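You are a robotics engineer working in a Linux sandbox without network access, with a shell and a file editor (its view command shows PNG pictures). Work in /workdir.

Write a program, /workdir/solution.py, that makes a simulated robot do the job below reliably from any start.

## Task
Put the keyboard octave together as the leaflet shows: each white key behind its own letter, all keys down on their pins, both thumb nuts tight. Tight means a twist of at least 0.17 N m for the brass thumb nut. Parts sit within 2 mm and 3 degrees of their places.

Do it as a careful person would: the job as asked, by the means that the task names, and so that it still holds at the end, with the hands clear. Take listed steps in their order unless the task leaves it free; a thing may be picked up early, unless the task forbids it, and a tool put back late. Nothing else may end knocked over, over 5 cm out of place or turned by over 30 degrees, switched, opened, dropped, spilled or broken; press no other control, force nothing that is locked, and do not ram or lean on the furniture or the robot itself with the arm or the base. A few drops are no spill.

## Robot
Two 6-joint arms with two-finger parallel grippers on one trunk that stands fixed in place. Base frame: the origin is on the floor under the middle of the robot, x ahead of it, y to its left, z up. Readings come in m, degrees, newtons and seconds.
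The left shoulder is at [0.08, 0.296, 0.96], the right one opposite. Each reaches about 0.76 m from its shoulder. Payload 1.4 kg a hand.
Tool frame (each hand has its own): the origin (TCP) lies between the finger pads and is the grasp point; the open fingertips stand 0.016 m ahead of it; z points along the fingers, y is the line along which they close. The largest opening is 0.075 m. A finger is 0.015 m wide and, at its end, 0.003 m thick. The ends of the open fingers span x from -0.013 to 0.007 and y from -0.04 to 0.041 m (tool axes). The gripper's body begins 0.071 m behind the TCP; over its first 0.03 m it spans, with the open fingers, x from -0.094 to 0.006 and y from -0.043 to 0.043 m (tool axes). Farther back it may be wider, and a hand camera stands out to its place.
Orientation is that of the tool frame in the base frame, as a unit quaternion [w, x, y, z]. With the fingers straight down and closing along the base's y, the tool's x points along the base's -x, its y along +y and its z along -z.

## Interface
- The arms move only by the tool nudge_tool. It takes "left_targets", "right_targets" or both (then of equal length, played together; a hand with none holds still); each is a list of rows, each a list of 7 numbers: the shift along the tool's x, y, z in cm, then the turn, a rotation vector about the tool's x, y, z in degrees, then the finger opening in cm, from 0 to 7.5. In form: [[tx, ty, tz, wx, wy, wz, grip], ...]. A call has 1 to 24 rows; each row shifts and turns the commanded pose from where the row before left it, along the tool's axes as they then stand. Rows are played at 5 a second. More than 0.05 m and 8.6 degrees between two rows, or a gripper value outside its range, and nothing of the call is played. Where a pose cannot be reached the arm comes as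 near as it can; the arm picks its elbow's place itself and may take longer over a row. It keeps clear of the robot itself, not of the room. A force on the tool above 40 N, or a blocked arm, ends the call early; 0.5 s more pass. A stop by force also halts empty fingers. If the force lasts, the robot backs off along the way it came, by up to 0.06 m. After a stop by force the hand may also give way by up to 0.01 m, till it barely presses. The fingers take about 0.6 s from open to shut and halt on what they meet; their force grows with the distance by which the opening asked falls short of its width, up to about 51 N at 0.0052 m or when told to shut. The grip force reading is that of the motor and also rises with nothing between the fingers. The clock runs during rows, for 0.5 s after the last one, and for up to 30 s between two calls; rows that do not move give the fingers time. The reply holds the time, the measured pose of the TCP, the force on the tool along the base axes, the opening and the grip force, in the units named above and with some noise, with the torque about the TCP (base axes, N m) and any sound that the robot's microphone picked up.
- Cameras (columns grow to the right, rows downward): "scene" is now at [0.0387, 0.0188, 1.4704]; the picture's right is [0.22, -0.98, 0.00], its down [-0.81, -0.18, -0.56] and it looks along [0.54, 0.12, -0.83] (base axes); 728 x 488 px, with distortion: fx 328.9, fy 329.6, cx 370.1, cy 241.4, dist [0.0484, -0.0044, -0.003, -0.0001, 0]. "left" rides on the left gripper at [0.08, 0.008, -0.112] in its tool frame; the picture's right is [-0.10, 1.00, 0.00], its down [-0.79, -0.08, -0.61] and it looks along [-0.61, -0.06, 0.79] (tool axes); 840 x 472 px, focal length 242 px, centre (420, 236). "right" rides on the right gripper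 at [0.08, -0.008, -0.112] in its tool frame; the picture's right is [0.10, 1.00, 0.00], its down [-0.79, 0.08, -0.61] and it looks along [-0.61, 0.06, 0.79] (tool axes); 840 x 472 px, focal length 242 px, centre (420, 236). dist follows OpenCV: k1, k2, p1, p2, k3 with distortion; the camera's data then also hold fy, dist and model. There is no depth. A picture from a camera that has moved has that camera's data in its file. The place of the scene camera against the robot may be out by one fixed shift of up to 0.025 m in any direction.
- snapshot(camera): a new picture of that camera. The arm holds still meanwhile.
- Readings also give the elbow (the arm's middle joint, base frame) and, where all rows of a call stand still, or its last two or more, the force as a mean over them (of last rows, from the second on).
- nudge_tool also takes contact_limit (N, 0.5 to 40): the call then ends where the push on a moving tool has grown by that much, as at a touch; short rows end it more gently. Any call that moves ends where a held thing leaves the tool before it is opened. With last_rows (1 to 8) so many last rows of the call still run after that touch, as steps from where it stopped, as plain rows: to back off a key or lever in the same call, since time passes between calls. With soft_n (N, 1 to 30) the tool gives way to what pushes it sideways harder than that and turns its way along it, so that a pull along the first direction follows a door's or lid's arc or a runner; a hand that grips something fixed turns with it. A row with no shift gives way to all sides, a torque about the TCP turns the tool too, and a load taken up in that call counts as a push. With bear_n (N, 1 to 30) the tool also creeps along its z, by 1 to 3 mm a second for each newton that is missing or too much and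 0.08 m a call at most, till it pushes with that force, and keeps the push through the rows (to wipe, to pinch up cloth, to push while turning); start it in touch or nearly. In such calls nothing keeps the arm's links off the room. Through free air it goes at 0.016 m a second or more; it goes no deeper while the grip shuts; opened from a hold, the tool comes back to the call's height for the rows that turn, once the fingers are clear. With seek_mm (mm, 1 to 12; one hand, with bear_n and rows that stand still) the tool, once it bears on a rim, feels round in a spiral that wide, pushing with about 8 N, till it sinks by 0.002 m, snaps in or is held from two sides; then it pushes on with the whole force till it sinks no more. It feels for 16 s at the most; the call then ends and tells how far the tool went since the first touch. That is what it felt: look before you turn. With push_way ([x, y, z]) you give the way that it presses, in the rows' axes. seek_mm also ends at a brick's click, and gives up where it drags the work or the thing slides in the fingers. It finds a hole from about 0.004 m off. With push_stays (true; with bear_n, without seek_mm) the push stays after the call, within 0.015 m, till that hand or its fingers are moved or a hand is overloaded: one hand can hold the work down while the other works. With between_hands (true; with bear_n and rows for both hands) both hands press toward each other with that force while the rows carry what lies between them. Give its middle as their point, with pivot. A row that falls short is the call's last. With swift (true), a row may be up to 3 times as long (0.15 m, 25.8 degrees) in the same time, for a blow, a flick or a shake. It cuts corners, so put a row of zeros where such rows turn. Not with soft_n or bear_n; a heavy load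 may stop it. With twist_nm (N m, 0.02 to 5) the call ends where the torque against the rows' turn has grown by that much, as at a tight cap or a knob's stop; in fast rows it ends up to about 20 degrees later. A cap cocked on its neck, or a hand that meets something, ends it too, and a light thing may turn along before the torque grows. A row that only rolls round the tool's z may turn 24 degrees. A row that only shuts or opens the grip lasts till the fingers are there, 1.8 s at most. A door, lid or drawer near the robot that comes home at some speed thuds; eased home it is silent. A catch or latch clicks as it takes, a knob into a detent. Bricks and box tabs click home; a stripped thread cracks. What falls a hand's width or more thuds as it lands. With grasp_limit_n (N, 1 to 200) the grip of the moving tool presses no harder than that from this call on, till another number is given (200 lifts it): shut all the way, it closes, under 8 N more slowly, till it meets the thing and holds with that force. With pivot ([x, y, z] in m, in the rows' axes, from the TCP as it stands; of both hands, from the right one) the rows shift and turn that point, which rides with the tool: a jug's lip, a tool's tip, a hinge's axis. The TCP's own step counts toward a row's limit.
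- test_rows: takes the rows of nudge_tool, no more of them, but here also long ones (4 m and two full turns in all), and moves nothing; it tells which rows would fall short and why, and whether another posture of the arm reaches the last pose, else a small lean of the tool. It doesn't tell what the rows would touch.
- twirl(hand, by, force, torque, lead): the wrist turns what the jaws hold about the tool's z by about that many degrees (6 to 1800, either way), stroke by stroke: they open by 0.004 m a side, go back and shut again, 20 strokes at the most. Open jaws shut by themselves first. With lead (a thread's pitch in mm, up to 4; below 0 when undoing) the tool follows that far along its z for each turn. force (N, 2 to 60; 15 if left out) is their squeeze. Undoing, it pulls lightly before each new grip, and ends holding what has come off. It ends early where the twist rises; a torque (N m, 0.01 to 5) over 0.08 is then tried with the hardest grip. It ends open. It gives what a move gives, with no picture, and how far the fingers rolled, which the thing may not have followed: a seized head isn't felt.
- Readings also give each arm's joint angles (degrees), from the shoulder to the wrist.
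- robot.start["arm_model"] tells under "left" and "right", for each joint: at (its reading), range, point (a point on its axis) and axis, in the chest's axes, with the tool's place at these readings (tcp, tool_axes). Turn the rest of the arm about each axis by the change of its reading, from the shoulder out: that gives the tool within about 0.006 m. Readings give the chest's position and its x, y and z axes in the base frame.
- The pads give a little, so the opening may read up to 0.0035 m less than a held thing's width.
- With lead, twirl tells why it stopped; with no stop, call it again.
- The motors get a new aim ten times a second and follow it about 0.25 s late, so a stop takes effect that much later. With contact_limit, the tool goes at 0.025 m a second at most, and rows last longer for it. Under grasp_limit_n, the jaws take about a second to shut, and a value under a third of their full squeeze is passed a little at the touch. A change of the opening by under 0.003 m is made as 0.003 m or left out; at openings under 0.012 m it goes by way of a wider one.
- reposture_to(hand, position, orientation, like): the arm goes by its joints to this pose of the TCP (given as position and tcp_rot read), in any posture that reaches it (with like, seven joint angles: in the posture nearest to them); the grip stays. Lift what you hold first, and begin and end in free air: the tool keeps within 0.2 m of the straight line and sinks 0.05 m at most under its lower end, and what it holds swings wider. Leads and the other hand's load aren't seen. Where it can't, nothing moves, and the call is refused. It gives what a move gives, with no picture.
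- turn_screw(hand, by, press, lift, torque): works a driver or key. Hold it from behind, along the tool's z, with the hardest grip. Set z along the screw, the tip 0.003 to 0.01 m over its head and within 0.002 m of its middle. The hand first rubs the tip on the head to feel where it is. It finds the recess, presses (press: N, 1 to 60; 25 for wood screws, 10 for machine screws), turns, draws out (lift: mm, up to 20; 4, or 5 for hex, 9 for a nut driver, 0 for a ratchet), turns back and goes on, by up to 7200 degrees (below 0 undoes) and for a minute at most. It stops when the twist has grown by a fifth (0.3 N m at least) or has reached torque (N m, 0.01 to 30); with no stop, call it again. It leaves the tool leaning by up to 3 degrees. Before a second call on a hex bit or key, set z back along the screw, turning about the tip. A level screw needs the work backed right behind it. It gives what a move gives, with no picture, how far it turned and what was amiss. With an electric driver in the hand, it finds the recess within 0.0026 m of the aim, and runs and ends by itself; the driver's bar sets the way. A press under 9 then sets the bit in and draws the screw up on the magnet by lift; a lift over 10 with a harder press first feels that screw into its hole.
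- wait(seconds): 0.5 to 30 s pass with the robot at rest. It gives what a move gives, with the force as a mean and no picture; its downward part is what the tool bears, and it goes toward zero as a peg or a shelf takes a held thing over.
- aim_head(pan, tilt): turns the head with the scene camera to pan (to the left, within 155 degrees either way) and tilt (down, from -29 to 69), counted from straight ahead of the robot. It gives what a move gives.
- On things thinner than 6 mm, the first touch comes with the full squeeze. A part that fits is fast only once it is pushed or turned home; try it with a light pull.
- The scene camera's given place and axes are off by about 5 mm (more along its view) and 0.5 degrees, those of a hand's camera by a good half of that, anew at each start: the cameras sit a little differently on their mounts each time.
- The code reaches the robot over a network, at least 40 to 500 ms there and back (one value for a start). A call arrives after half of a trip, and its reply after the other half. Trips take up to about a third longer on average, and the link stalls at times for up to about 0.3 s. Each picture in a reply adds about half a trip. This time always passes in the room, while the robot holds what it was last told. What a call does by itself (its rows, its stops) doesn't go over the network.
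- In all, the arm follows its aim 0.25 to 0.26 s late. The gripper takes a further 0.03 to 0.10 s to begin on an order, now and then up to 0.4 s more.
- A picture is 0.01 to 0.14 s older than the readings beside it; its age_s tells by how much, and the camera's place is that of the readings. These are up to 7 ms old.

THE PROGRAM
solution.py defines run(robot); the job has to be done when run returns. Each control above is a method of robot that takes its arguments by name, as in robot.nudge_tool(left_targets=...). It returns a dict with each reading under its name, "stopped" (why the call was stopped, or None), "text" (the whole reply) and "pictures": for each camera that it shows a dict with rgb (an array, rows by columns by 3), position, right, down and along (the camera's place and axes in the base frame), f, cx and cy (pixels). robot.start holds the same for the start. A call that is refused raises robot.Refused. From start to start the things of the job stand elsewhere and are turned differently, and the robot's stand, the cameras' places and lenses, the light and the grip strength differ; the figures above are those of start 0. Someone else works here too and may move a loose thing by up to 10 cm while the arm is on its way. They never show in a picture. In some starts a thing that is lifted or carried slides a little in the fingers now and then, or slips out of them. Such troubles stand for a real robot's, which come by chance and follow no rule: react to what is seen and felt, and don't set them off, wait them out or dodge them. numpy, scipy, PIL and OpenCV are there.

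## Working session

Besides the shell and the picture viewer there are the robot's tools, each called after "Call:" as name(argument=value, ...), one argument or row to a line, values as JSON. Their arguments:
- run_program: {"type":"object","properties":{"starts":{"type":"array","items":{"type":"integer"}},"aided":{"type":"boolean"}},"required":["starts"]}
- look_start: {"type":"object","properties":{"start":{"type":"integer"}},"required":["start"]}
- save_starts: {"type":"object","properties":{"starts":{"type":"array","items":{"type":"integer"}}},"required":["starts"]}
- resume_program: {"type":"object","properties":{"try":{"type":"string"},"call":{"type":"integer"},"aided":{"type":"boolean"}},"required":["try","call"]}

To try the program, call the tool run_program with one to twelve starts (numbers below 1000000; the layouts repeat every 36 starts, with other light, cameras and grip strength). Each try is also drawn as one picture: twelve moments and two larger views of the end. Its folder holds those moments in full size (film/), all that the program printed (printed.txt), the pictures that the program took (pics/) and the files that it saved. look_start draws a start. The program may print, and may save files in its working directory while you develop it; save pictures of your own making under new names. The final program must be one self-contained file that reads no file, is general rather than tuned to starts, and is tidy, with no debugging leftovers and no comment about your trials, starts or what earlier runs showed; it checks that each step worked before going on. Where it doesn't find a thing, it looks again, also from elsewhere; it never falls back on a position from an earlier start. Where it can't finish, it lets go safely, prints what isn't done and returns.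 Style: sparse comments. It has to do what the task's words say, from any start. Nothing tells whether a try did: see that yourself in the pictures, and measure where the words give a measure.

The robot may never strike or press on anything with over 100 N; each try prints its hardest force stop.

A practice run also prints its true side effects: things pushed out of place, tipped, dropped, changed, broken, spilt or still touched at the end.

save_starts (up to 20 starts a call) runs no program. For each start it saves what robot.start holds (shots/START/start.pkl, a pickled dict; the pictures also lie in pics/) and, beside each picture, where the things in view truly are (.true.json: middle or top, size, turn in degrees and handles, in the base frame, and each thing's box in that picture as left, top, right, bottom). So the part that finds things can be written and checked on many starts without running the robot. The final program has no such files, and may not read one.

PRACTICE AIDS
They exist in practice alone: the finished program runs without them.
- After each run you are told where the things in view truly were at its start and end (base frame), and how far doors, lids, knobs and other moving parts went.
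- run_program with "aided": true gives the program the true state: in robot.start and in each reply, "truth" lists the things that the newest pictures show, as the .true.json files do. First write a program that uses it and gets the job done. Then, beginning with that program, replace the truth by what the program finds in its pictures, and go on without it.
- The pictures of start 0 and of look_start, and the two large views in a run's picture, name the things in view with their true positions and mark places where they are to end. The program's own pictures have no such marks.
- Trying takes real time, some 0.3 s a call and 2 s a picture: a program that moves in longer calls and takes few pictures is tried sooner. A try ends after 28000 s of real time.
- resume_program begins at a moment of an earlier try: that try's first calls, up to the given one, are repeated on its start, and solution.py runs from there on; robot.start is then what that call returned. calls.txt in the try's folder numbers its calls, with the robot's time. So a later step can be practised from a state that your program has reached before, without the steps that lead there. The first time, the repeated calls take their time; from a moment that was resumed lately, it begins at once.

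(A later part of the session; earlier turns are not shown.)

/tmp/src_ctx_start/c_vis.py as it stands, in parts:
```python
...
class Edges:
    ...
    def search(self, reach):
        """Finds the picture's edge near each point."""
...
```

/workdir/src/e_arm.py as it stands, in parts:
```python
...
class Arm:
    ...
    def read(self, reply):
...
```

View /workdir/runs/035_start39/film.png

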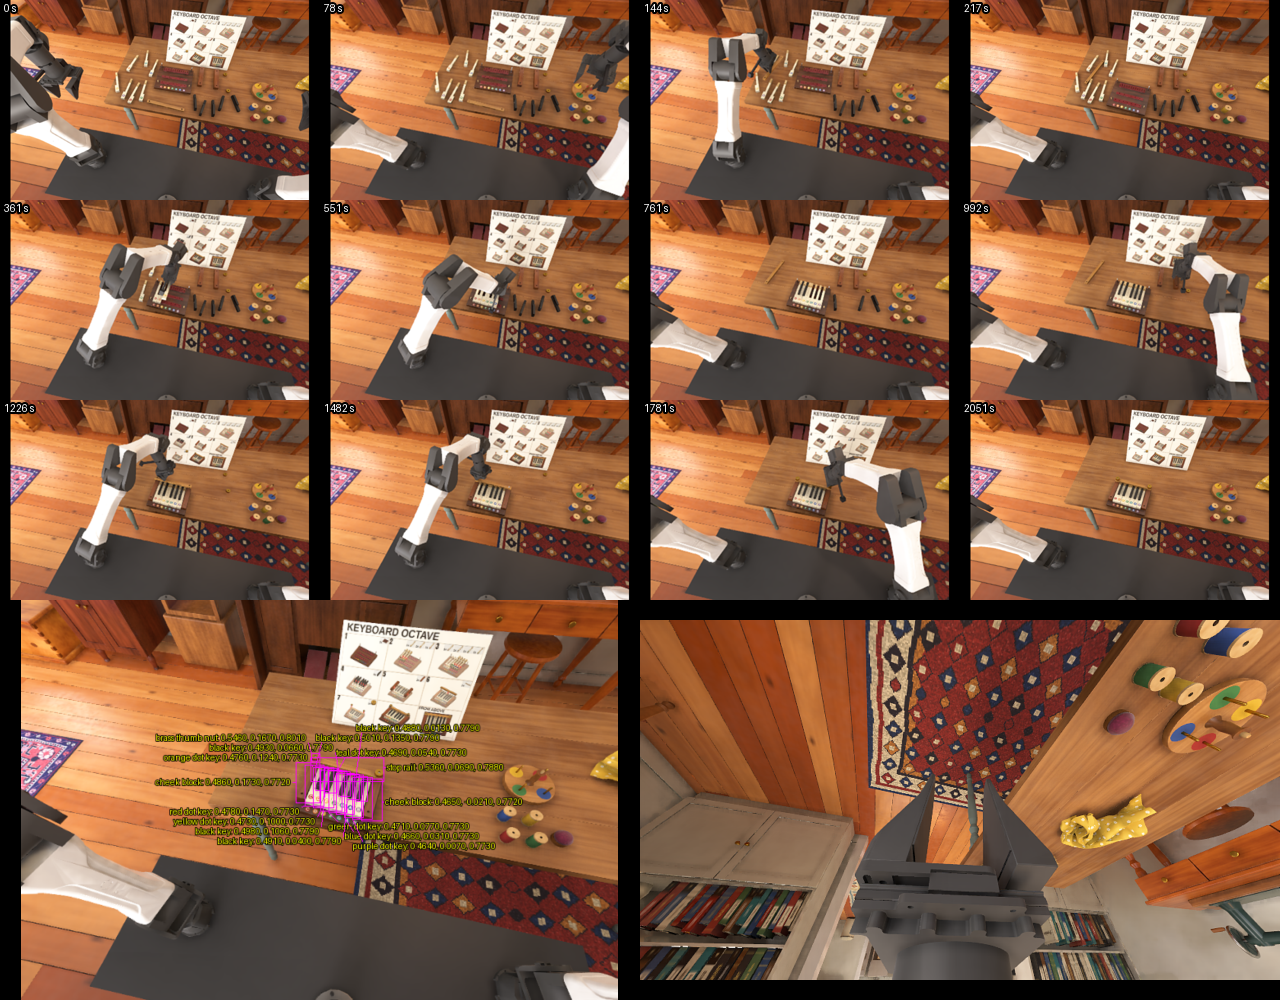

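```bash
cd /workdir && mkdir -p bak/c036 && cp src/*.py bak/c036/ && cat src/a_geo.py src/b_shapes.py src/c_vis.py
```

```text
"""Assembles the keyboard octave. Lengths are in mm and poses are 4 x 4 matrices unless a name says otherwise."""
from contextlib import suppress

import cv2
import numpy as np
from scipy.optimize import linear_sum_assignment
from scipy.spatial import ConvexHull, cKDTree
from scipy.spatial.transform import Rotation

TABLE = 740.0
EYE = np.eye(4)
UP = np.array([0.0, 0.0, 1.0])


class Trouble(Exception):
    """A step did not work."""


# ---------------------------------------------------------------- geometry

def rot(vector):
    return cv2.Rodrigues(np.asarray(vector, float))[0]


def rotvec(matrix):
    return Rotation.from_matrix(matrix).as_rotvec()


def pose(place=(0, 0, 0), axes=None):
    out = np.eye(4)
    out[:3, 3] = place
    if axes is not None:
        out[:3, :3] = axes
    return out


def shift(x=0.0, y=0.0, z=0.0):
    return pose((x, y, z))


def turn(x=0.0, y=0.0, z=0.0):
    return pose(axes=rot(np.radians([x, y, z])))


def inv(t):
    return np.linalg.inv(t)


def about(point, t):
    return shift(*point) @ t @ shift(*np.negative(point))


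def apply(t, points):
    return np.asarray(points, float) @ t[:3, :3].T + t[:3, 3]


def twist(t):
    return np.r_[t[:3, 3], rotvec(t[:3, :3])]


def untwist(v):
    return pose(v[:3], rot(v[3:]))


def unit(v):
    return v / np.maximum(np.linalg.norm(v, axis=-1, keepdims=True), 1e-9)


def heading(t):
    return np.degrees(np.arctan2(t[1, 0], t[0, 0]))


def wrap(angle):
    return (angle + 180.0) % 360.0 - 180.0


def angle_of(t):
    return np.degrees(np.linalg.norm(rotvec(t[:3, :3])))


def spread(mm, degrees):
    return np.r_[np.ones(3) * mm, np.radians(np.ones(3) * degrees)]


class Shape:
    """Convex solids that hide things, and the edges that show in a picture."""

    def __init__(self, step=2.5):
        self.step = step
        self.solids, self.corners, self.rods = [], [], []
        self.points, self.tangents, self.lines = np.zeros((0, 3)), np.zeros((0, 3)), np.zeros(0, int)

    def add_edge(self, points, tangents):
        number = self.lines[-1] + 1 if len(self.lines) else 0
        self.points = np.vstack([self.points, points])
        self.tangents = np.vstack([self.tangents, np.broadcast_to(tangents, points.shape)])
        self.lines = np.r_[self.lines, np.full(len(points), number)]

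    def drop(self, unwanted):
        self.points, self.tangents, self.lines = self.points[~unwanted], self.tangents[~unwanted], self.lines[~unwanted]

    def line(self, a, b):
        a, b = np.array(a, float), np.array(b, float)
        count = max(1, int(np.linalg.norm(b - a) / self.step + 0.013))
        self.add_edge(a + np.outer((np.arange(count) + 1.0) / (count + 1), b - a), unit(b - a))

    def loop(self, corners):
        for a, b in zip(corners, np.roll(corners, -1, axis=0)):
            self.line(a, b)

    def ring(self, x, y, z, radius, count=16):
        a = np.arange(count) * 2 * np.pi / count
        self.add_edge(np.c_[x + radius * np.cos(a), y + radius * np.sin(a), np.full(count, z)],
                      np.c_[-np.sin(a), np.cos(a), 0 * a])

    def solid(self, corners):
        corners = np.array(corners, float)
        planes = ConvexHull(corners).equations
        self.solids.append(planes[np.unique(planes.round(4), axis=0, return_index=True)[1]])
        self.corners.append(corners)

    def block(self, x0, x1, y0, y1, z0, z1):
        self.solid([(x, y, z) for x in (x0, x1) for y in (y0, y1) for z in (z0, z1)])

    def outline(self, corners, z0, z1, foot=True):
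        self.loop([(x, y, z1) for x, y in corners])
        if foot:
            self.loop([(x, y, z0) for x, y in corners])
            for x, y in corners:
                self.line((x, y, z0), (x, y, z1))

    def box(self, x0, x1, y0, y1, z0, z1, foot=True):
        self.block(x0, x1, y0, y1, z0, z1)
        self.outline([(x0, y0), (x1, y0), (x1, y1), (x0, y1)], z0, z1, foot)

    def rod(self, x, y, z0, z1, radius, sides=0):
        count = max(2, int((z1 - z0) / self.step + 0.013))
        self.rods += [(x, y, z0 + (z1 - z0) * (i + 0.5) / count, radius) for i in range(count)]
        if sides:
            a = np.arange(sides) * 2 * np.pi / sides
            self.solid([(x + radius * np.cos(b), y + radius * np.sin(b), z) for b in a for z in (z0, z1)])

    def join(self, other, place):
        for line in np.unique(other.lines):
            self.add_edge(apply(place, other.points[other.lines == line]), other.tangents[other.lines == line] @ place[:3, :3].T)
        for corners in other.corners:
            self.solid(apply(place, corners))
        self.rods += [(*apply(place, rod[:3]), rod[3]) for rod in other.rods if abs(place[2, 2]) > 0.9]

    def edges(self, eye):
        """Edge points, their directions and line numbers as seen from eye."""
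        if not self.rods:
            return self.points, self.tangents, self.lines
        rods = np.array(self.rods)
        way = eye[:2] - rods[:, :2]
        sine = rods[:, 3:] / np.linalg.norm(way, axis=1, keepdims=True)
        way = unit(way)
        across = way[:, ::-1] * [-1, 1] * np.sqrt(np.maximum(1 - sine ** 2, 0))
        sides = [np.c_[rods[:, :2] + rods[:, 3:] * (way * sine + s * across), rods[:, 2]] for s in (1, -1)]
        number = 1000 + 2 * np.cumsum(np.r_[0, np.abs(np.diff(rods[:, [0, 1, 3]], axis=0)).sum(1) > 1e-6])
        return (np.vstack([self.points] + sides), np.vstack([self.tangents, np.tile(UP, (2 * len(rods), 1))]),
                np.r_[self.lines, number, number + 1])

    def hides(self, eye, points, margin):
        hidden = np.zeros(len(points), bool)
        rays = points - eye
        for planes in self.solids:
            height = planes[:, :3] @ eye + planes[:, 3] - margin
            rate = rays @ planes[:, :3].T
            cut = -height / np.where(np.abs(rate) < 1e-9, 1e-9, rate)
            enter = np.where(rate <= -1e-9, cut, 0.0).max(1)
            leave = np.where(rate > -1e-9, cut, 1.0).min(1)
            hidden |= np.maximum(enter, 0.0) < np.minimum(leave, 1.0)
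        return hidden


# ---------------------------------------------------------------- the parts
# x runs to the back of the keyboard and y to its left. A part's origin lies under its rear hole.

LETTERS = "CDEFGAB"
PITCH = 23.6
BOARD, FELT = 20.9, 24.9
PIN_X, PIN_TOP, GUIDE_TOP = 58.85, 48.3, 34.5
DOT_X = -106.15
STUD_X, STUD_Y, STUD_TOP, SHANK_TOP = 75.2, 97.8, 68.2, 55.2
DOWEL_X, DOWEL_TOP = -45.4, 38.0
WHITE_Y = [75.74, 47.2, 18.66, 4.94, -22.07, -48.73, -75.74]
BLACK_Y = [62.07, 32.33, -8.73, -35.4, -62.07]
TAILS = [12.73, 15.1, 12.73, 12.73, 12.06, 12.06, 12.73]
CHEEK_TOP = BOARD + 21.4
RAIL_TOP = CHEEK_TOP + 12.0


def head_y(i):
    return (3 - i) * PITCH - WHITE_Y[i]


def frame_shape():
    s = Shape()
    s.box(-90.2, 90.2, -114, 114, 4, BOARD)
    for x0, x1 in ((-57.25, -35.7), (-6.95, 10.5), (49.5, 80.9)):
        s.box(x0, x1, -82.1, 82.1, BOARD, FELT)
    for i in range(7):
        s.ring(-78.5, (3 - i) * PITCH, BOARD, 7.5, 20)
    for y in WHITE_Y + BLACK_Y:
        s.rod(PIN_X, y, FELT + 2, PIN_TOP - 2.5, 1.2)
    for side in (1, -1):
        s.rod(DOWEL_X, side * STUD_Y, BOARD + 1, DOWEL_TOP - 3, 3.0, 8)
        s.rod(STUD_X, side * STUD_Y, BOARD + 1, STUD_TOP - 3.5, 3.0, 8)
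    return s


def white_shape(i):
    s, t, y = Shape(), TAILS[i] / 2, head_y(i)
    s.block(-78.7, 26.25, -t, t, 0, 16)
    s.block(-124.5, -78.15, y - 11.27, y + 11.27, 0, 16)
    outline = [(26.25, -t), (26.25, t), (-78.15, t), (-78.15, y + 11.27), (-124.5, y + 11.27), (-124.5, y - 11.27),
               (-78.15, y - 11.27), (-78.15, -t)]
    s.outline([(x, v) for x, v in outline if x != -78.15 or abs(y + np.sign(v) * (11.27 - t)) > 1], 0, 16)
    s.line((-8.2, -t, 16), (-8.2, t, 16))
    s.ring(0, 0, 16, 2.05, 8)
    s.ring(DOT_X, y, 16, 7.86, 20)
    return s


def black_shape():
    s = Shape()
    s.box(-76.5, 26.25, -6.25, 6.25, 0, 16.05)
    s.drop((s.points[:, 0] < -76) & (s.points[:, 2] > 16))
    foot, top = ([(a, -5.17, z), (b, -5.17, z), (b, 5.17, z), (a, 5.17, z)] for a, b, z in ((-75.8, -3, 16), (-71.55, -7.5, 27.8)))
    s.solid(foot + top)
    s.loop(top)
    for a, b in zip(foot, top):
        s.line(a, b)
    return s


def cheek_shape():
    s = Shape()
    s.box(-135.55, 15.1, -13.38, 13.38, 0, CHEEK_TOP - BOARD)
    for x in (0, DOWEL_X - STUD_X):
        s.ring(x, 0, CHEEK_TOP - BOARD, 3.5, 24)
    return s


def rail_shape():
    """Its origin lies under its middle, and x runs along it."""
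    s = Shape()
    s.box(-111.1, 111.1, -8.88, 8.88, 0, 12)
    for x in (STUD_Y, -STUD_Y):
        s.ring(x, 0, 12, 3.67, 24)
    return s


def nut_shape(hub=False):
    """The knurled disc stands on a narrow hub, which shows only when the nut has tipped."""
    s = Shape(2.0)
    if hub:
        s.rod(0, 0, 0, 4, 6.5, 16)
        s.ring(0, 0, 0, 6.6, 20)
        s.ring(0, 0, 4, 6.6, 20)
    s.rod(0, 0, 4, 14, 11.75, 24)
    s.ring(0, 0, 14, 11.9, 36)
    s.ring(0, 0, 4, 11.9, 36)
    s.ring(0, 0, 14, 2.95, 12)
    return s


def finger_shape(side):
    """In the tool's axes, with the pad at y = 0."""
    s = Shape(2.0)
    at = lambda x, y, z: (x, side * y, z)
    s.line(at(6.2, 3.03, 15.2), at(6.3, 7.7, -11.45))
    s.line(at(6.3, 7.7, -11.45), at(6.61, 20.16, -41.94))
    s.line(at(-7.73, -0.38, 13.02), at(-45.0, 1.9, -29.15))
    s.line(at(5.08, 0.32, 17.15), at(-7.73, -0.38, 13.02))
    s.line(at(5.08, 1.92, 17.15), at(5.08, 0.12, 17.15))
    return s


def hand_shape(opening):
    s = Shape()
    for side in (1, -1):
        at = lambda x, y, z: (x, side * (opening / 2 + y), z)
        waist = [at(6.3, 1, -11.5), at(6.3, 7.7, -11.5), at(-29.5, 1, -11.5), at(-29.5, 7.7, -11.5)]
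        s.solid(waist + [at(6, 0, 17), at(6, 2.7, 17), at(-7.7, -0.3, 13), at(-7.7, 3.2, 13)])
        s.solid(waist + [at(7, 2, -62), at(7, 23, -48), at(7, 24, -62), at(-74, 3, -62), at(-74, 24, -62)])
    s.block(-94, 12, -43 - opening / 4, 43 + opening / 4, -101, -57)
    s.block(-80, -8, -34, 34, -200, -101)
    return s


def leaflet_shape():
    s = Shape(6.0)
    card = [(0, -212, 0), (0, 212, 0), (151, 212, 261), (151, -212, 261)]
    s.loop(card)
    s.solid(card + [(230, -212, 0), (230, 212, 0)])
    return s


def grounded(shape, place, give):
    """This pose, with the shape let down on the table and its ends free to give way by some degrees."""
    centre = np.average([c.mean(0) for c in shape.corners], 0, [ConvexHull(c).volume for c in shape.corners])
    options = [turn(y=pitch) @ place for pitch in np.linspace(-give, give, 71)]
    options = [shift(z=-apply(t, np.vstack(shape.corners))[:, 2].min()) @ t for t in options]
    return min(options, key=lambda t: apply(t, centre)[2])


def tipped_shape(kind):
    """The shape of a tipped part as it lies, and the upright part's pose in it."""
    s, source = Shape(), nut_shape(True) if base(kind) == "nut" else SHAPES[base(kind)]
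    rest = grounded(source, turn(x=90 * quarters(kind)), 7.0 * (base(kind) in LETTERS))
    s.join(source, rest)
    return s, rest


def base(kind):
    return kind.partition("/")[0]


def quarters(kind):
    """A kind such as "C/1" is a part that lies rolled by so many quarter turns about its x."""
    return int(kind.partition("/")[2] or 0)


def faces(name):
    """The kinds that a part may be, by the face that it lies on."""
    return [name] + [kind for kind in TIPPED if base(kind) == name]


def middle_of(kind):
    corners = np.vstack(SHAPES[kind].corners)
    return (corners.min(0) + corners.max(0)) / 2 * [1, 1, 0]


def reversal(kind):
    return shift(*2 * middle_of(kind)) @ turn(z=180)


def righted(kind):
    """The kind after a quarter turn toward upright."""
    return base(kind) + "/1" * (quarters(kind) == 2)


SHAPES = {"black": black_shape(), "cheek": cheek_shape(), "rail": rail_shape(), "nut": nut_shape(),
          "frame": frame_shape(), "leaflet": leaflet_shape(), **{k: white_shape(i) for i, k in enumerate(LETTERS)}}
TIPPED = [f"{key}/{n}" for key in LETTERS for n in (1, 2, 3)] + ["black/1", "black/3", "cheek/1", "rail/1", "nut/1", "nut/2"]
RESTS = {kind: tipped_shape(kind)[1] for kind in TIPPED}
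SHAPES.update({kind: tipped_shape(kind)[0] for kind in TIPPED})
LIKENESS = {"cheek": [EYE, shift(DOWEL_X - STUD_X) @ turn(z=180)],
            **{kind: [EYE, reversal(kind)] for kind in ("cheek/1", "rail", "rail/1")},
            **{kind: [turn(z=a) for a in range(0, 360, 20)] for kind in ("nut", "nut/2")}}


# ---------------------------------------------------------------- fitting shapes to pictures

GLARE = -0.17  # pixels by which an edge seems to lie toward its dark side
ROUGHNESS = 0.3  # mm by which a shape may be out for each pixel that an edge may be out


class Node:
    """A pose, in the world or on a parent. Where it has a spread, a fit may move it about its prior."""

    def __init__(self, local, shape=None, parent=None, sigma=None, margin=0.0, weight=1.0):
        self.local, self.shape, self.parent, self.sigma = local.copy(), shape, parent, sigma
        self.prior, self.margin, self.weight = local.copy(), margin, weight
        self.cov, self.seen, self.score = None, 0, 0.0

    @property
    def world(self):
        return self.local if self.parent is None else self.parent.world @ self.local

    def chain(self):
        return [self] + ([] if self.parent is None else self.parent.chain())


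class View:
    """A picture with the node of its camera."""

    def __init__(self, picture, camera):
        self.camera, self.rgb, self.glare, self.slopes = camera, np.asarray(picture["rgb"]), GLARE, {}
        self.focal = np.array([picture["f"], picture.get("fy", picture["f"])], float)
        self.centre = np.array([picture["cx"], picture["cy"]], float) - 0.5
        self.dist = np.array(picture.get("dist", [0] * 5), float)
        self.size = np.array(self.rgb.shape[1::-1])
        self.image = cv2.GaussianBlur(self.rgb.astype(np.float32), (0, 0), 0.6)

    def project(self, points):
        """Pixels of points that are given in the camera's axes."""
        xy = points[..., :2] / np.maximum(points[..., 2:], 1.0)
        if self.dist.any():
            k1, k2, p1, p2, k3 = self.dist
            x, y = np.clip(xy[..., 0], -2, 2), np.clip(xy[..., 1], -2, 2)
            r = x * x + y * y
            gain = 1 + r * (k1 + r * (k2 + r * k3))
            xy = np.stack([x * gain + 2 * p1 * x * y + p2 * (r + 2 * x * x),
                           y * gain + p1 * (r + 2 * y * y) + 2 * p2 * x * y], -1)
        return xy * self.focal + self.centre

    def pixels(self, points):
        return self.project(apply(inv(self.camera.world), points))

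    def landing(self, points, moves):
        """Columns and rows of world points after each of these moves."""
        moves = (inv(self.camera.world) @ moves).astype(np.float32)
        points = points.astype(np.float32) @ moves[:, :3, :3].transpose(0, 2, 1) + moves[:, None, :3, 3]
        uv = np.clip(np.round(self.project(points)).astype(int), 0, self.size - 1)
        return uv[..., 0], uv[..., 1]

    def inside(self, uv, border=4):
        return ((uv >= border) & (uv <= self.size - 1 - border)).all(-1)

    def colours(self, uv):
        flat = uv.reshape(-1, uv.shape[-2], 2).astype(np.float32) if uv.ndim > 2 else uv[None].astype(np.float32)
        out = [cv2.remap(self.image, flat[i:i + 30000], None, cv2.INTER_CUBIC, borderMode=cv2.BORDER_REPLICATE)
               for i in range(0, len(flat), 30000)]
        return np.concatenate(out).reshape(uv.shape[:-1] + (3,))

    def shows(self, points, screens):
        local = apply(inv(self.camera.world), points)
        return (local[:, 2] > 20) & self.inside(self.project(local)) & self.clear(points, screens)

    def tints(self, table, screens=()):
        """Lightness, red over green and green over blue, as logarithms against the colour at these table points."""
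        base = np.median(self.colours(self.pixels(table[self.shows(table, screens)])), axis=0)
        mix = np.array([[1 / 3, 1 / 3, 1 / 3], [1, -1, 0], [0, 1, -1]], np.float32)
        return np.log((np.maximum(self.image, 0) + 6) / (base + 6)) @ mix.T

    def clear(self, points, bodies, own=None):
        """Which of these world points no body hides."""
        eye, free = self.camera.world[:3, 3], np.ones(len(points), bool)
        for body in bodies:
            back = inv(body.world)
            margin = body.margin if body.margin and body is not own else -0.08
            free[free] = ~body.shape.hides(apply(back, eye), apply(back, points[free]), margin)
        return free


class Edges:
    """The edge points of some bodies that a view shows."""

    def __init__(self, view, bodies, screens=()):
        self.view, self.bodies = view, bodies
        eye, parts = view.camera.world[:3, 3], []
        for index, body in enumerate(bodies):
            points, tangents, lines = body.shape.edges(apply(inv(body.world), eye))
            world = apply(body.world, points)
            local = apply(inv(view.camera.world), world)
            keep = (local[:, 2] > 20) & view.inside(view.project(local)) & (world[:, 2] > TABLE - 15)
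            keep[keep] = view.clear(world[keep], list(bodies) + list(screens), body)
            parts.append((points[keep], tangents[keep], lines[keep] + 10000 * index, np.nonzero(keep)[0]))
        self.points, self.tangents, self.lines, self.index = (np.concatenate(p) for p in zip(*parts))
        self.owner = self.lines // 10000
        self.place()
        lines = np.unique(self.lines, return_inverse=True)[1]
        self.share = (np.bincount(lines, self.density)[lines] + 2) ** -0.5
        self.room = np.full(len(self.uv), 99.0)
        if len(self.uv) > 1:
            i, j = cKDTree(self.uv).query_pairs(9.0, output_type="ndarray").T
            gap = self.uv[j] - self.uv[i]
            across = np.abs((gap * self.normal[i]).sum(1))
            rival = (self.lines[i] != self.lines[j]) & (np.abs((self.normal[i] * self.normal[j]).sum(1)) > 0.85)
            rival &= (across > 0.4) & ((gap ** 2).sum(1) - across ** 2 < 16)
            for side in (i, j):
                np.minimum.at(self.room, side[rival], across[rival])

    def place(self):
        self.world, tangents = np.empty_like(self.points), np.empty_like(self.points)
        for index, body in enumerate(self.bodies):
            mine = self.owner == index
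            self.world[mine] = apply(body.world, self.points[mine])
            tangents[mine] = self.tangents[mine] @ body.world[:3, :3].T
        self.uv = self.view.pixels(self.world)
        along = self.view.pixels(self.world + tangents) - self.uv
        self.density = np.clip(np.linalg.norm(along, axis=1) * 0.8, 0.1, 1.0)
        self.normal = unit(along)[:, ::-1] * [-1, 1]
        self.noise = np.hypot(0.9, ROUGHNESS * self.view.focal[0] / apply(inv(self.view.camera.world), self.world)[:, 2])

    def profiles(self, reach):
        """Colour change across each edge, at half-pixel steps and pooled with its neighbours on the line."""
        steps = np.arange(-reach - 1.0, reach + 1.01, 0.5)
        across = self.uv[:, None] + steps[:, None] * self.normal[:, None]
        along = self.normal[:, None, ::-1] * [1, -1]
        colour = sum(self.view.colours(across + s * along) for s in (-1.0, 0.0, 1.0)) / 3
        slope = (colour[:, 2:] - colour[:, :-2]) * (160 / (colour[:, 1:-1].mean(2, keepdims=True) + 60)) ** 0.5
        linked = ((np.diff(self.lines) == 0) & (np.diff(self.index) == 1))[:, None, None]
        pooled, count = slope.copy(), np.ones((len(slope), 1, 1))
        pooled[1:] += 0.6 * linked * slope[:-1]
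        pooled[:-1] += 0.6 * linked * slope[1:]
        count[1:] += 0.6 * linked
        count[:-1] += 0.6 * linked
        self.light = (pooled / count).mean(2)
        return steps[1:-1], np.linalg.norm(pooled / count, axis=2)

    def search(self, reach):
        """Finds the picture's edge near each point."""
        if not len(self.uv):
            self.target, self.trust, self.polarity, self.strength = self.uv, np.zeros(0), np.zeros(0), np.zeros(0)
            return
        steps, slope = self.profiles(reach)
        peak = (slope[:, 1:-1] >= slope[:, :-2]) & (slope[:, 1:-1] > slope[:, 2:])
        width = np.minimum(0.7 * reach, np.maximum(0.45 * self.room, 0.35 * reach))[:, None]
        merit = peak * np.sqrt(slope[:, 1:-1]) * np.exp(-0.5 * (steps[1:-1] / width) ** 2)
        best, rows = merit.argmax(1) + 1, np.arange(len(slope))
        before, top, after = (slope[rows, best + k] for k in (-1, 0, 1))
        offset = steps[best] + 0.25 * np.clip((before - after) / np.minimum(before - 2 * top + after, -1e-6), -1, 1)
        self.strength = top * (merit.max(1) > 0)
        self.polarity = np.clip(self.light[rows, best] / 25, -1, 1)
        self.target = self.uv + offset[:, None] * self.normal
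        self.trust = self.strength ** 2 / (self.strength ** 2 + 64) * self.density
        self.trust *= np.clip((self.room - 1.5) / 2.5, 0.05, 1) * np.array([b.weight for b in self.bodies])[self.owner]

    def misses(self):
        return ((self.target - self.uv) * self.normal).sum(1) - self.view.glare * self.polarity

    def jacobian(self, free):
        gradient = np.stack([((self.view.pixels(self.world + 0.1 * e) - self.uv) * self.normal).sum(1) * 10
                             for e in np.eye(3)], 1)
        out = np.zeros((len(self.uv), 6 * len(free)))
        for k, node in enumerate(free):
            sign = np.array([node in b.chain() for b in self.bodies], float)[self.owner]
            sign -= node in self.view.camera.chain()
            if sign.any():
                t = node.world
                g = gradient @ t[:3, :3]
                out[:, 6 * k:6 * k + 6] = sign[:, None] * np.c_[g, np.cross(apply(inv(t), self.world), g)]
        return out


def fit(scenes, reaches=(5, 3, 2, 1.5)):
    """Moves the free nodes till the edges match. Scenes are (view, bodies, screens)."""
    free = []
    for view, bodies, _ in scenes:
        for node in view.camera.chain() + [n for b in bodies for n in b.chain()]:
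            if node.sigma is not None and node not in free:
                free.append(node)
    views = [scene[0] for scene in scenes]
    stiffness = np.concatenate([n.sigma for n in free] + [np.full(len(views), 0.1)]) ** -2.0
    for reach in reaches:
        sets = [Edges(*scene) for scene in scenes]
        for edges in sets:
            edges.search(reach)
        for width in (0.8 * reach, 0.5 * reach, 0.3 * reach):
            normal = np.diag(stiffness)
            pull = -stiffness * np.concatenate([twist(inv(n.prior) @ n.local) for n in free]
                                               + [[view.glare - GLARE for view in views]])
            for edges, own in zip(sets, np.eye(len(sets))):
                miss, jac = edges.misses(), np.c_[edges.jacobian(free), np.outer(edges.polarity, own)]
                weight = edges.trust / edges.noise ** 2 / (1 + (miss / width / edges.noise) ** 2) ** 2
                normal = normal + jac.T @ (jac * weight[:, None])
                pull = pull + jac.T @ (weight * miss)
            steps = np.linalg.solve(normal, pull)
            for node, step in zip(free, steps[:-len(views)].reshape(-1, 6)):
                node.local = node.local @ untwist(step)
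            for edges, step in zip(sets, steps[-len(views):]):
                edges.view.glare += step
                edges.place()
    cov = np.linalg.inv(normal)
    for k, node in enumerate(free):
        node.cov = cov[6 * k:6 * k + 6, 6 * k:6 * k + 6]
    for body in {b for edges in sets for b in edges.bodies}:
        body.seen, body.score = 0.0, np.zeros(2)
    for edges in sets:
        count = edges.density * np.clip((edges.room - 1.5) / 2.5, 0.05, 1)
        match = (np.abs(edges.misses()) < 0.9 * edges.noise) * np.clip((edges.strength - 2) / 5, 0, 1)
        for index, body in enumerate(edges.bodies):
            mine = edges.owner == index
            body.seen += count[mine].sum()
            body.score += np.array([match[mine], np.ones(mine.sum())]) @ (count * edges.share)[mine]
    for body in {b for edges in sets for b in edges.bodies}:
        body.score = body.score[0] / max(body.score[1], 0.3)
    return sets


def slope_maps(view, blur):
    """Edge strength of the picture for eight directions."""
    if blur in view.slopes:
        return view.slopes[blur]
    image = cv2.GaussianBlur(np.sqrt(view.image + 8), (0, 0), 0.6)
    gx, gy = cv2.Sobel(image, -1, 1, 0) / 8, cv2.Sobel(image, -1, 0, 1) / 8
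    xx, xy, yy = (gx * gx).sum(2), (gx * gy).sum(2), (gy * gy).sum(2)
    maps = []
    for a in np.arange(8) * np.pi / 8:
        power = np.cos(a) ** 2 * xx + 2 * np.cos(a) * np.sin(a) * xy + np.sin(a) ** 2 * yy
        share = power / (xx + yy + 1e-6)
        maps.append(cv2.GaussianBlur((power / (power + 0.12) * share ** 2).astype(np.float32), (0, 0), blur))
    view.slopes = {blur: np.stack(maps)}
    return view.slopes[blur]


def merits(maps, edges, moves):
    """How well the edge points would lie on the picture's edges after each of these moves in the world."""
    weight = edges.density * edges.share * np.clip((edges.room - 1.0) / 2.5, 0.2, 1)
    way = np.round(np.arctan2(edges.normal[:, 1], edges.normal[:, 0]) / (np.pi / 8)).astype(int) % 8
    u, v = edges.view.landing(edges.world, moves)
    return maps[way, v, u] @ weight / max(weight.sum(), 1e-6)


def moves_about(centre, steps):
    """Moves in the world, from rows of shifts (mm) and turns (degrees) in the axes of the pose centre."""
    moves = np.tile(EYE, (len(steps), 1, 1))
    moves[:, :3, 3], moves[:, :3, :3] = steps[:, :3], Rotation.from_rotvec(steps[:, 3:], degrees=True).as_matrix()
    return centre @ moves @ inv(centre)


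def grid(*spans):
    """All combinations of (reach, step) along six axes."""
    axes = [np.arange(-(reach // step), reach // step + 1) * step if reach else [0.0] for reach, step in spans]
    return np.stack(np.meshgrid(*axes), -1).reshape(-1, 6)


def peaks(steps, values, gap, count):
    """The best rows of steps that differ by gap somewhere."""
    out, values = [], values.copy()
    while len(out) < count and values.max() > -np.inf:
        out.append(values.argmax())
        values[(np.abs(steps - steps[out[-1]]) < gap).all(1)] = -np.inf
    return out
```

```bash
cd /workdir && cat src/*.py > solution.py && python - <<'EOF'
import ast,re,collections
src=open('solution.py').read(); t=ast.parse(src)
names=collections.Counter(re.findall(r'[A-Za-z_][A-Za-z_0-9]*',src))
for n in ast.walk(t):
    if isinstance(n,(ast.FunctionDef,ast.ClassDef)) and names[n.name]<2: print('unused def',n.name)
for n in t.body:
    if isinstance(n,ast.Assign):
        for x in ast.walk(n):
            if isinstance(x,ast.Name) and isinstance(x.ctx,ast.Store) and names[x.id]<2: print('unused const',x.id)
for f in ast.walk(t):
    if isinstance(f,ast.FunctionDef):
        st={x.id for x in ast.walk(f) if isinstance(x,ast.Name) and isinstance(x.ctx,ast.Store)}|{a.arg for a in f.args.args}
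        ld={x.id for x in ast.walk(f) if isinstance(x,ast.Name) and isinstance(x.ctx,ast.Load)}
        u=st-ld-{'_','self','cls'}
        if u: print(f.name,'unused',u)
print(max(map(len,src.splitlines())), len(src.splitlines()))
print([l for l in src.splitlines() if re.search(r'print\(|open\(|truth|pickle|imwrite|sleep',l)])
import importlib.util
sp=importlib.util.spec_from_file_location('s','solution.py'); m=importlib.util.module_from_spec(sp); sp.loader.exec_module(m); print('imports ok')
EOF
cat src/e_arm.py src/f_see.py
```

```text
unused def run
142 2485
['            odds = odds * ~footprint(thing, 4)', 'def footprint(thing, margin=0):', '    return Relief.sample(footprint(b), a.world[None], body_points(a.kind) * [1, 0.5, 1])[0].mean() > 0.4', '        odds = np.exp(-(away / 700) ** 4) * self.table * ~footprint(self.frame) * ~widen(chart.hidden(self.frame, 10), 4)', '            self.bench.ground = self.bench.ground & ~footprint(Part(kind, place))', '            if x == here[0, 3] or bench.table[footprint(goal)].all():', '                print(f"Looking again: {trouble}.")', '        print("The keyboard octave is together, and both thumb nuts are tight.")', '        print(f"Stopped because {trouble}. Not done: {\', \'.join(name for name, _, _ in seats()[job.done:])}.")']
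imports ok


MOUNTS = {"left": (79.79, 7.67, -110.8, -28.44, -31.38, 91.77), "right": (80.11, -7.82, -110.6, -30.57, -27.71, 81.12)}
FRICTION = np.array([0.4, 1.5, 1.0, 1.1, 0.85, 0.75])  # degrees by which a moving joint trails its aim
SHAKE = np.array([0.13, 0.05, 0.05, 0.05, 0.05, 0.05])  # degrees by which a small step may be out
BULGES = np.array([(80, 0, -112, 1), (-35, 45, -85, 1), (-35, -45, -85, 1), (0, 0, 0, 1), (-45, 0, -160, 1)])
TRUNK = 193.0
ROW_UNITS = np.r_[np.full(3, 0.1), np.full(3, np.degrees(1))]
CHOICES = [np.nonzero([n >> i & 1 for i in range(6)])[0] for n in range(1, 64)]


class Stopped(Trouble):
    """The robot ended a move early."""


def between(a, b, share):
    return a @ untwist(twist(inv(a) @ b) * share)


def paces(a, b, pace, ease):
    """Shares of the way between two poses, one for each row."""
    step = inv(a) @ b
    count = int(max(np.linalg.norm(step[:3, 3]), 4.5 * angle_of(step)) / pace) + 1
    return np.r_[np.arange(1.0, count), count - np.array([0.45, 0.12, 0.0] if ease else [0.0])] / count


class Arm:
    """One arm with the model of its errors. Its poses are true ones, in the world that the cameras see."""

    def __init__(self, robot, name):
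        start = robot.start
        self.robot, self.name = robot, name
        chest = pose(np.array(start["chest position"]) * 1000, np.array(start["chest axes"]).T)
        self.chain = Chain(start["arm_model"][name], chest)
        self.mount = untwist(np.r_[MOUNTS[name][:3], np.radians(MOUNTS[name][3:])])
        self.offsets, self.base, self.fix = np.zeros(6), EYE, EYE
        self.read(start)
        self.aim, self.sent, self.grip, self.load = self.q, self.chain.forward(self.q), 75.0, np.zeros(6)
        self.lags = np.c_[np.zeros(6), FRICTION, np.zeros(6)]
        self.doubt = np.array([np.diag([0.5, 0.3, 0.3 * (0 < i < 4)]) ** 2 for i in range(6)])
        self.stick = np.full((6, 2), 0.25)

    def read(self, reply):
        name = self.name
        q = np.array(reply[name + "_joint angles"])[JOINTS]
        read = read_pose(reply[name + "_position"], reply[name + "_tcp_rot"])
        tool = self.chain.forward(q)
        weights = np.r_[np.full(3, 1 / 0.05), np.full(3, 1 / np.radians(0.05))]
        miss = np.r_[read[:3, 3] - tool[:3, 3], rotvec(read[:3, :3] @ tool[:3, :3].T)] * weights
        jac = self.chain.rates(q) * weights[:, None]
        self.q = q + np.linalg.solve(jac.T @ jac + np.eye(6) / 0.035 ** 2, jac.T @ miss)
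        self.opening, self.reply = reply[name + "_opening"] * 1000, reply
        self.force, self.moment = np.array(reply[name + "_force"]), np.array(reply[name + "_moment"])

    def model(self, q):
        return self.fix @ self.base @ self.chain.forward(q + self.offsets)

    @property
    def pose(self):
        return self.model(self.q)

    def joints(self, goal, slack=4.0):
        """The joint readings at which the tool has this pose, or None if it is out of easy reach."""
        q = self.chain.solve(inv(self.fix @ self.base) @ goal)
        if q is None:
            return None
        return q - self.offsets if self.chain.slack(q - self.offsets) > slack else None

    def slack(self, goals):
        """Degrees to spare at each of these poses. There are none where the hand would meet the trunk."""
        goals = inv(self.fix @ self.base) @ goals
        clear = (goals[:, 0] @ BULGES.T).min(1) > TRUNK
        return np.where(clear, self.chain.slack(self.chain.guess(goals) - self.offsets), -1.0)

    def stretch(self, goals):
        """What it costs that the elbow is nearly straight at these poses, where small steps come out badly."""
        elbow = self.chain.guess(inv(self.fix @ self.base) @ goals)[:, 2] - self.offsets[2]
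        return (np.maximum(60 - np.nan_to_num(elbow), 0) / 10) ** 2

    def rates(self, point):
        back = self.fix @ self.base
        rates = self.chain.rates(self.q + self.offsets, apply(inv(back), point))
        return np.vstack([back[:3, :3] @ rates[:3], back[:3, :3] @ rates[3:]])

    def features(self, q, way):
        reach = np.linalg.norm((self.chain.forward(q)[:3, 3] - self.chain.points[0])[:2])
        return np.c_[np.ones(6), way * np.ones(6), np.full(6, (reach - 400) / 100)]

    def lead(self, q, way=0.0):
        """The aim that brings the joints to q against gravity and friction, coming this way."""
        return q + self.load + (self.lags * self.features(q, way)).sum(1)

    def call(self, control, **arguments):
        """The reply of a control, or None if it is refused."""
        try:
            self.read(getattr(self.robot, control)(**arguments))
        except self.robot.Refused:
            return None
        return self.reply

    def rows(self, start, end, size):
        """The rows from one aim to the next. The robot takes two decimals, so the rest is carried over."""
        goal = self.chain.forward(end)
        step = twist(inv(self.sent) @ goal) * ROW_UNITS * np.any(start != end)
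        count = int(max(np.linalg.norm(step[:3]) / 4.9, np.linalg.norm(step[3:]) / 8.5) / size) + 1
        if count == 1:
            self.sent = self.sent @ untwist(step.round(2) / ROW_UNITS)
            return [[*step.round(2), self.grip / 10]]
        stops = np.linspace(start, end, count + 1)
        return [row for a, b in zip(stops, stops[1:]) for row in self.rows(a, b, size)]

    def play(self, aims, **options):
        size = 3 if options.get("swift") else 1
        rows = np.array([row for a, b in zip([self.aim, *aims], aims) for row in self.rows(a, b, size)])
        for part in np.array_split(rows, (len(rows) + 23) // 24):
            reply = self.call("nudge_tool", **{self.name + "_targets": part.tolist()}, **options)
            if not reply or reply["stopped"] or "out of reach" in reply["text"]:
                self.resume()
                raise Stopped(f"the {self.name} arm stopped ({reply and reply['stopped'] or 'out of reach'})")
        self.aim = aims[-1]

    def resume(self):
        """Makes the aim known, at the start and after the robot has changed it."""
        self.load = np.zeros(6)
        self.aim = self.lead(self.q)
        t = self.chain.forward(self.aim)
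        if not self.call("reposture_to", hand=self.name, position=(t[:3, 3] / 1000).tolist(),
                         orientation=np.roll(Rotation.from_matrix(t[:3, :3]).as_quat(), 1).tolist(),
                         like=self.reply[self.name + "_joint angles"]):
            self.aim = self.q
        self.sent = self.chain.forward(self.aim)

    def squeeze(self, opening):
        self.grip = float(np.clip(opening, 0, 75))
        self.play([self.aim] * 3)

    def follow(self, path, learn=True, **options):
        """Leads the joints through these readings, and learns how far they trail."""
        way, last, aims = np.zeros(6), self.q, []
        for q in path:
            way, last = np.clip(way + (q - last) / 0.3, -1, 1), q
            aims.append(self.lead(q, way))
        self.play(aims + aims[-1:] + [self.lead(last)], **options)
        for i, x in enumerate(self.features(last, way)):
            if learn and abs(way[i]) == 1:
                gain = self.doubt[i] @ x / (x @ self.doubt[i] @ x + 0.3 ** 2)
                self.lags[i] += gain * np.clip(last[i] - self.q[i], -1.5, 1.5)
                self.doubt[i] += np.diag([0.06, 0.02, 0.0]) ** 2 - np.outer(gain, x @ self.doubt[i])

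    def reachable(self, poses):
        path = [self.joints(goal, 1.0) for goal in poses]
        if any(q is None for q in path):
            raise Trouble(f"the {self.name} arm can't reach along its way")
        return path

    def path(self, goals, pace):
        return self.reachable([between(here, goal, share) for here, goal in zip([self.pose, *goals], goals)
                               for share in paces(here, goal, pace, goal is goals[-1])])

    def move(self, *goals, pace=30.0, **options):
        """Goes through these poses along straight lines."""
        self.follow(self.path(goals, pace), **options)

    def swing(self, *stops, pace=34.0):
        """Goes through these joint readings, easing into each."""
        path = [self.q]
        for q in stops:
            first = path[-1]
            path += [first + (q - first) * share for share in paces(self.model(first), self.model(q), pace, True)]
        self.follow(path[1:])

    def rise(self, height, pace=12.0):
        """Goes straight up, or by the shoulder where that is out of reach."""
        goal = shift(z=height) @ self.pose
        if self.joints(goal, 1.5) is None or self.chain.slack(self.q) < 1.5:
            self.swing(self.q + np.eye(6)[1] * height / self.arc(np.zeros(3))[2], pace=pace)
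        else:
            self.move(goal, pace=pace)

    def haul(self, goal, pace=8.0):
        """Goes to a pose against a load, and then lets the joints go slack."""
        path = self.path([goal], pace)
        for q in path + path[-1:]:
            self.follow([q], learn=False)
            self.load = np.clip(self.load + 0.6 * (q - self.q), -9, 9)
        self.relax()

    def relax(self):
        self.load = np.zeros(6)
        self.play([self.lead(self.q)] * 2)

    def arc(self, point):
        """How a point of the tool moves for each degree of the shoulder."""
        return self.rates(apply(self.pose, point))[:3, 1]

    def dip(self, point, floor):
        """Brings a point of the tool to a height with the shoulder alone, so that it keeps to a known arc."""
        q = self.q.copy()
        for _ in range(3):
            q[1] += (floor - apply(self.pose, point)[2]) / self.arc(point)[2]
            self.follow(np.linspace(self.q, q, 5)[1:], learn=False)
            if apply(self.pose, point)[2] < floor + 1.0:
                return True
        return False

    def lower(self, goal, point, spare=1.0, push=9.0):
        """Goes down to a pose, and aims deeper by up to push while a point of the tool stays above it."""
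        extra = 0.0
        while True:
            self.move(shift(z=-extra) @ goal, pace=5.0, learn=False)
            short = (apply(self.pose, point) - apply(goal, point))[2]
            if short < spare or extra >= push:
                return short < spare
            extra = min(extra + max(short, 2.0), push)

    def step(self, change):
        """Moves joints by small angles, with a short pulse of their aims that breaks the friction."""
        way, before = np.sign(change), self.q
        side = (np.arange(6), (way > 0).astype(int))
        pulse = self.lead(before, way) + way * (self.stick[side] + np.minimum(np.abs(change) / 0.55, 1.0 + np.abs(change)))
        self.play([self.lead(before)] * int(np.abs(self.lead(before) - self.aim).max() > 0.3) + [pulse, self.lead(before + change)])
        moved = (self.q - before) * way
        short = np.where(moved < 0.03, np.minimum(np.abs(change), 0.2) + 0.1, np.abs(change) - moved)
        self.stick[side] = np.clip(self.stick[side] + np.abs(way) * np.clip(short, -0.35, 0.35), -0.6, 1.3)
        stray = (self.q - before) * (moved <= 0)
        self.load = np.clip(self.load - np.clip(stray, -0.8, 0.8) * (np.abs(stray) > 0.45), -3, 3)

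    def miss(self, goal, point, scale, glide=False):
        """How far a point of the tool is from its goal in units of scale, and what the joints do about it.

        With glide, the level part is what will be left after a dip."""
        here, weights = self.pose, np.diag(1 / np.r_[scale[:3], np.radians(scale[3:])])
        miss = np.r_[apply(goal, point) - apply(here, point), rotvec(goal[:3, :3] @ here[:3, :3].T)]
        rates = self.rates(apply(here, point))
        if glide:
            weights[:2, 2] = -np.diag(weights)[:2] * rates[:2, 1] / rates[2, 1]
        return weights @ miss, weights @ rates

    def correct(self, miss, jac):
        """One step against a miss, with those joints that promise the least error."""
        noise, options = (jac ** 2).sum(0), []
        for chosen in CHOICES:
            part, change = jac[:, chosen], np.zeros(6)
            change[chosen] = np.linalg.solve(part.T @ part + np.diag(noise[chosen]) * 0.02, part.T @ miss)
            cost = ((miss - jac @ change) ** 2).sum() + noise[chosen] @ (SHAKE[chosen] ** 2 + (0.15 * change[chosen]) ** 2)
            options.append((cost, change))
        change = min(options, key=lambda option: option[0])[1]
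        self.step(change * min(1.0, 1.5 / np.abs(change).max()))

    def settle(self, goal, point, scale, glide=False, tries=12):
        """Steps till a point of the tool is within scale (mm and degrees, world axes) of its goal."""
        for _ in range(tries):
            miss, jac = self.miss(goal, point, scale, glide)
            if np.abs(miss).max() < 1:
                break
            self.correct(miss, jac)
        self.stick = 0.25 + 0.8 * (self.stick - 0.25)

    def look(self, sigma=(2.0, 0.4)):
        """A picture of the hand camera, the node of the tool and the node of the hand that hides things."""
        tool = Node(self.pose, sigma=spread(*sigma))
        picture = self.robot.snapshot(camera=self.name)["pictures"][self.name]
        return View(picture, Node(self.mount, parent=tool)), tool, Node(EYE, hand_shape(self.opening), tool, margin=1.5)


# ---------------------------------------------------------------- finding things with the hand cameras

def plane(x0, x1, y0, y1, z, step):
    x, y = np.meshgrid(np.arange(x0, x1 + 0.01, step), np.arange(y0, y1 + 0.01, step))
    return np.c_[x.ravel(), y.ravel(), np.full(x.size, z)]


def feltness(tints):
    return np.clip((tints[..., 1] - tints[..., 2] - 0.25) / 0.3, 0, 1)


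FELT_SPOTS = np.vstack([plane(x, x, -75, 75, FELT, 15) for x in (-52, -41, -2, 6, 55, 65, 76)])
BARE_SPOTS = np.vstack([plane(x, x, -90, 90, BOARD, 15) for x in (-64, -28, -16, 20, 40, 90)]
                       + [plane(-50, 80, y, y, BOARD, 10) for y in (-90, 90)])


def find_hand(view, tool, frame, screens, sigma):
    """Places the tool's node by the bare frame, from a guess that may be out by several sigma (mm, degrees)."""
    random, centre = np.random.default_rng(0), pose(tool.world[:3, 3])
    felt = feltness(view.tints(apply(frame.world, plane(-200, 100, -350, 350, 0, 15)), screens))
    spots = [apply(frame.world, s) for s in (FELT_SPOTS, BARE_SPOTS)]
    spots = [s[view.shows(s, screens)] for s in spots]
    edges, scale = Edges(view, [frame], screens), np.repeat(sigma, 3) * [1, 1, 0.6, 1, 1, 1]
    steps = random.normal(size=(6000, 6))
    for blur, jump in ((6, 0.5), (4, 0.4), (3, 0.3), (2, 0.2), (1.5, 0.12), (1.2, 0.08), (1.0, 0)):
        moves, soft = moves_about(centre, steps * scale), cv2.GaussianBlur(felt, (0, 0), blur)
        inside, outside = (soft[view.landing(s, moves)[::-1]].mean(1) for s in spots)
        value = inside - outside - 0.004 * (steps ** 2).sum(1)
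        if blur < 3:
            value += merits(slope_maps(view, blur), edges, moves)
        if jump:
            best = steps[np.argsort(-value)[:100]]
            steps = np.repeat(best, 20, 0) + random.multivariate_normal(
                np.zeros(6), 0.3 * np.cov(best.T) + np.eye(6) * (jump / 3) ** 2, 2000)
    found = []
    for i in peaks(steps, value, 0.3, 4):
        tool.local = inv(moves[i]) @ tool.prior
        fit([(view, [frame], screens)], (5, 3, 2, 1.5))
        found.append((frame.score, tool.local))
    frame.score, tool.local = max(found, key=lambda item: item[0])


def find(view, body, others, screens, spans, tries=3):
    """Searches round the body's pose, as far as spans says along its axes, and fits it there."""
    start, world, screens = body.local, body.world, list(others) + list(screens)
    edges, random = Edges(view, [body], screens), np.random.default_rng(0)
    body.score = body.seen = 0.0
    if len(edges.uv) < 12:
        return
    centre = world @ shift(*np.vstack(body.shape.corners).mean(0) * [1, 1, 0])
    (reach, pitch), maps = np.array(spans, float).T, slope_maps(view, 1.2)

    def rate(steps):
        value = [merits(maps, edges, moves_about(centre, part)) for part in np.array_split(steps, len(steps) // 2000 + 1)]
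        return np.concatenate(value) - 0.01 * ((steps / np.maximum(reach, 1e-6)) ** 2).sum(1)

    steps = grid(*spans)
    value = rate(steps)
    for jump in (0.4, 0.25, 0.12):
        best = steps[peaks(steps, value, 1.5 * jump * pitch + 1e-6, 40)]
        a, b, c = best[random.integers(len(best), size=(3, 700))]
        more = a + random.uniform(0, 0.5, (700, 1)) ** 2 * 2 * (b - c) + random.normal(size=(700, 6)) * pitch * jump
        steps, value = np.vstack([steps, more]), np.r_[value, rate(more)]
    found = []
    for i in peaks(steps, value, 1.6 * pitch + 1e-6, tries):
        if value[i] < value.max() - 0.05:
            break
        body.local = body.prior = start @ inv(world) @ moves_about(centre, steps[i:i + 1])[0] @ world
        fit([(view, [body], screens)], (3, 2, 1.5))
        found.append((body.score + value[i], body.score, body.seen, body.local))
    _, body.score, body.seen, body.local = max(found, key=lambda item: item[0])


def fit_mount(arm, shots):
    """Finds how the camera sits on the hand from pictures of the fingers. Shots are (view, opening)."""
    tool = Node(shift(z=2 * TABLE))
    camera = Node(arm.mount, parent=tool, sigma=np.r_[2.0, 2.0, 3.0, np.radians([0.4] * 3)])
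    scenes, cameras = [], [view.camera for view, _ in shots]
    for view, opening in shots:
        view.camera = camera
        scenes.append((view, [Node(shift(y=side * opening / 2), finger_shape(side), tool) for side in (1, -1)], []))
    steps = grid((5, 1), (5, 1), (8, 1), (0, 0), (0, 0), (0, 0))
    moves = moves_about(tool.world, steps)
    value = sum(merits(slope_maps(scene[0], 1.0), Edges(*scene), moves) for scene in scenes)
    camera.local = shift(*-steps[value.argmax(), :3]) @ camera.local
    fit(scenes, (3, 2, 1.5))
    arm.mount = camera.local
    for (view, _), own in zip(shots, cameras):
        view.camera, own.local = own, arm.mount


def fit_arm(arm, sights):
    """Sets the arm's errors from joint readings and the tool nodes that go with them. It tells how many agree."""
    scale = np.r_[np.full(6, 3.0), 18, 18, 10, np.radians([0.5, 0.5, 0.7])]
    middle, arm.fix = shift(450, 0, 800), EYE
    weights = [np.linalg.inv(np.linalg.cholesky(4 * tool.cov + np.diag(spread(0.7, 0.2) ** 2))) for _, tool in sights]

    def misses(x):
        arm.offsets, arm.base = x[:6] * scale[:6], middle @ untwist(x[6:] * scale[6:]) @ inv(middle)
        return np.concatenate([w @ twist(inv(arm.model(q)) @ tool.local) for w, (q, tool) in zip(weights, sights)])

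    x = np.zeros(12)
    for k in range(7):
        miss = misses(x)
        jac = np.stack([(misses(x + 0.01 * e) - miss) * 100 for e in np.eye(12)], 1)
        weight = np.repeat(1 / (1 + (miss.reshape(-1, 6) ** 2).sum(1) / 12 * (k > 1)), 6)
        x -= np.linalg.solve(jac.T @ (jac * weight[:, None]) + np.eye(12), jac.T @ (weight * miss) + x)
    return (np.abs(misses(x)).reshape(-1, 6).max(1) < 4).sum()
```

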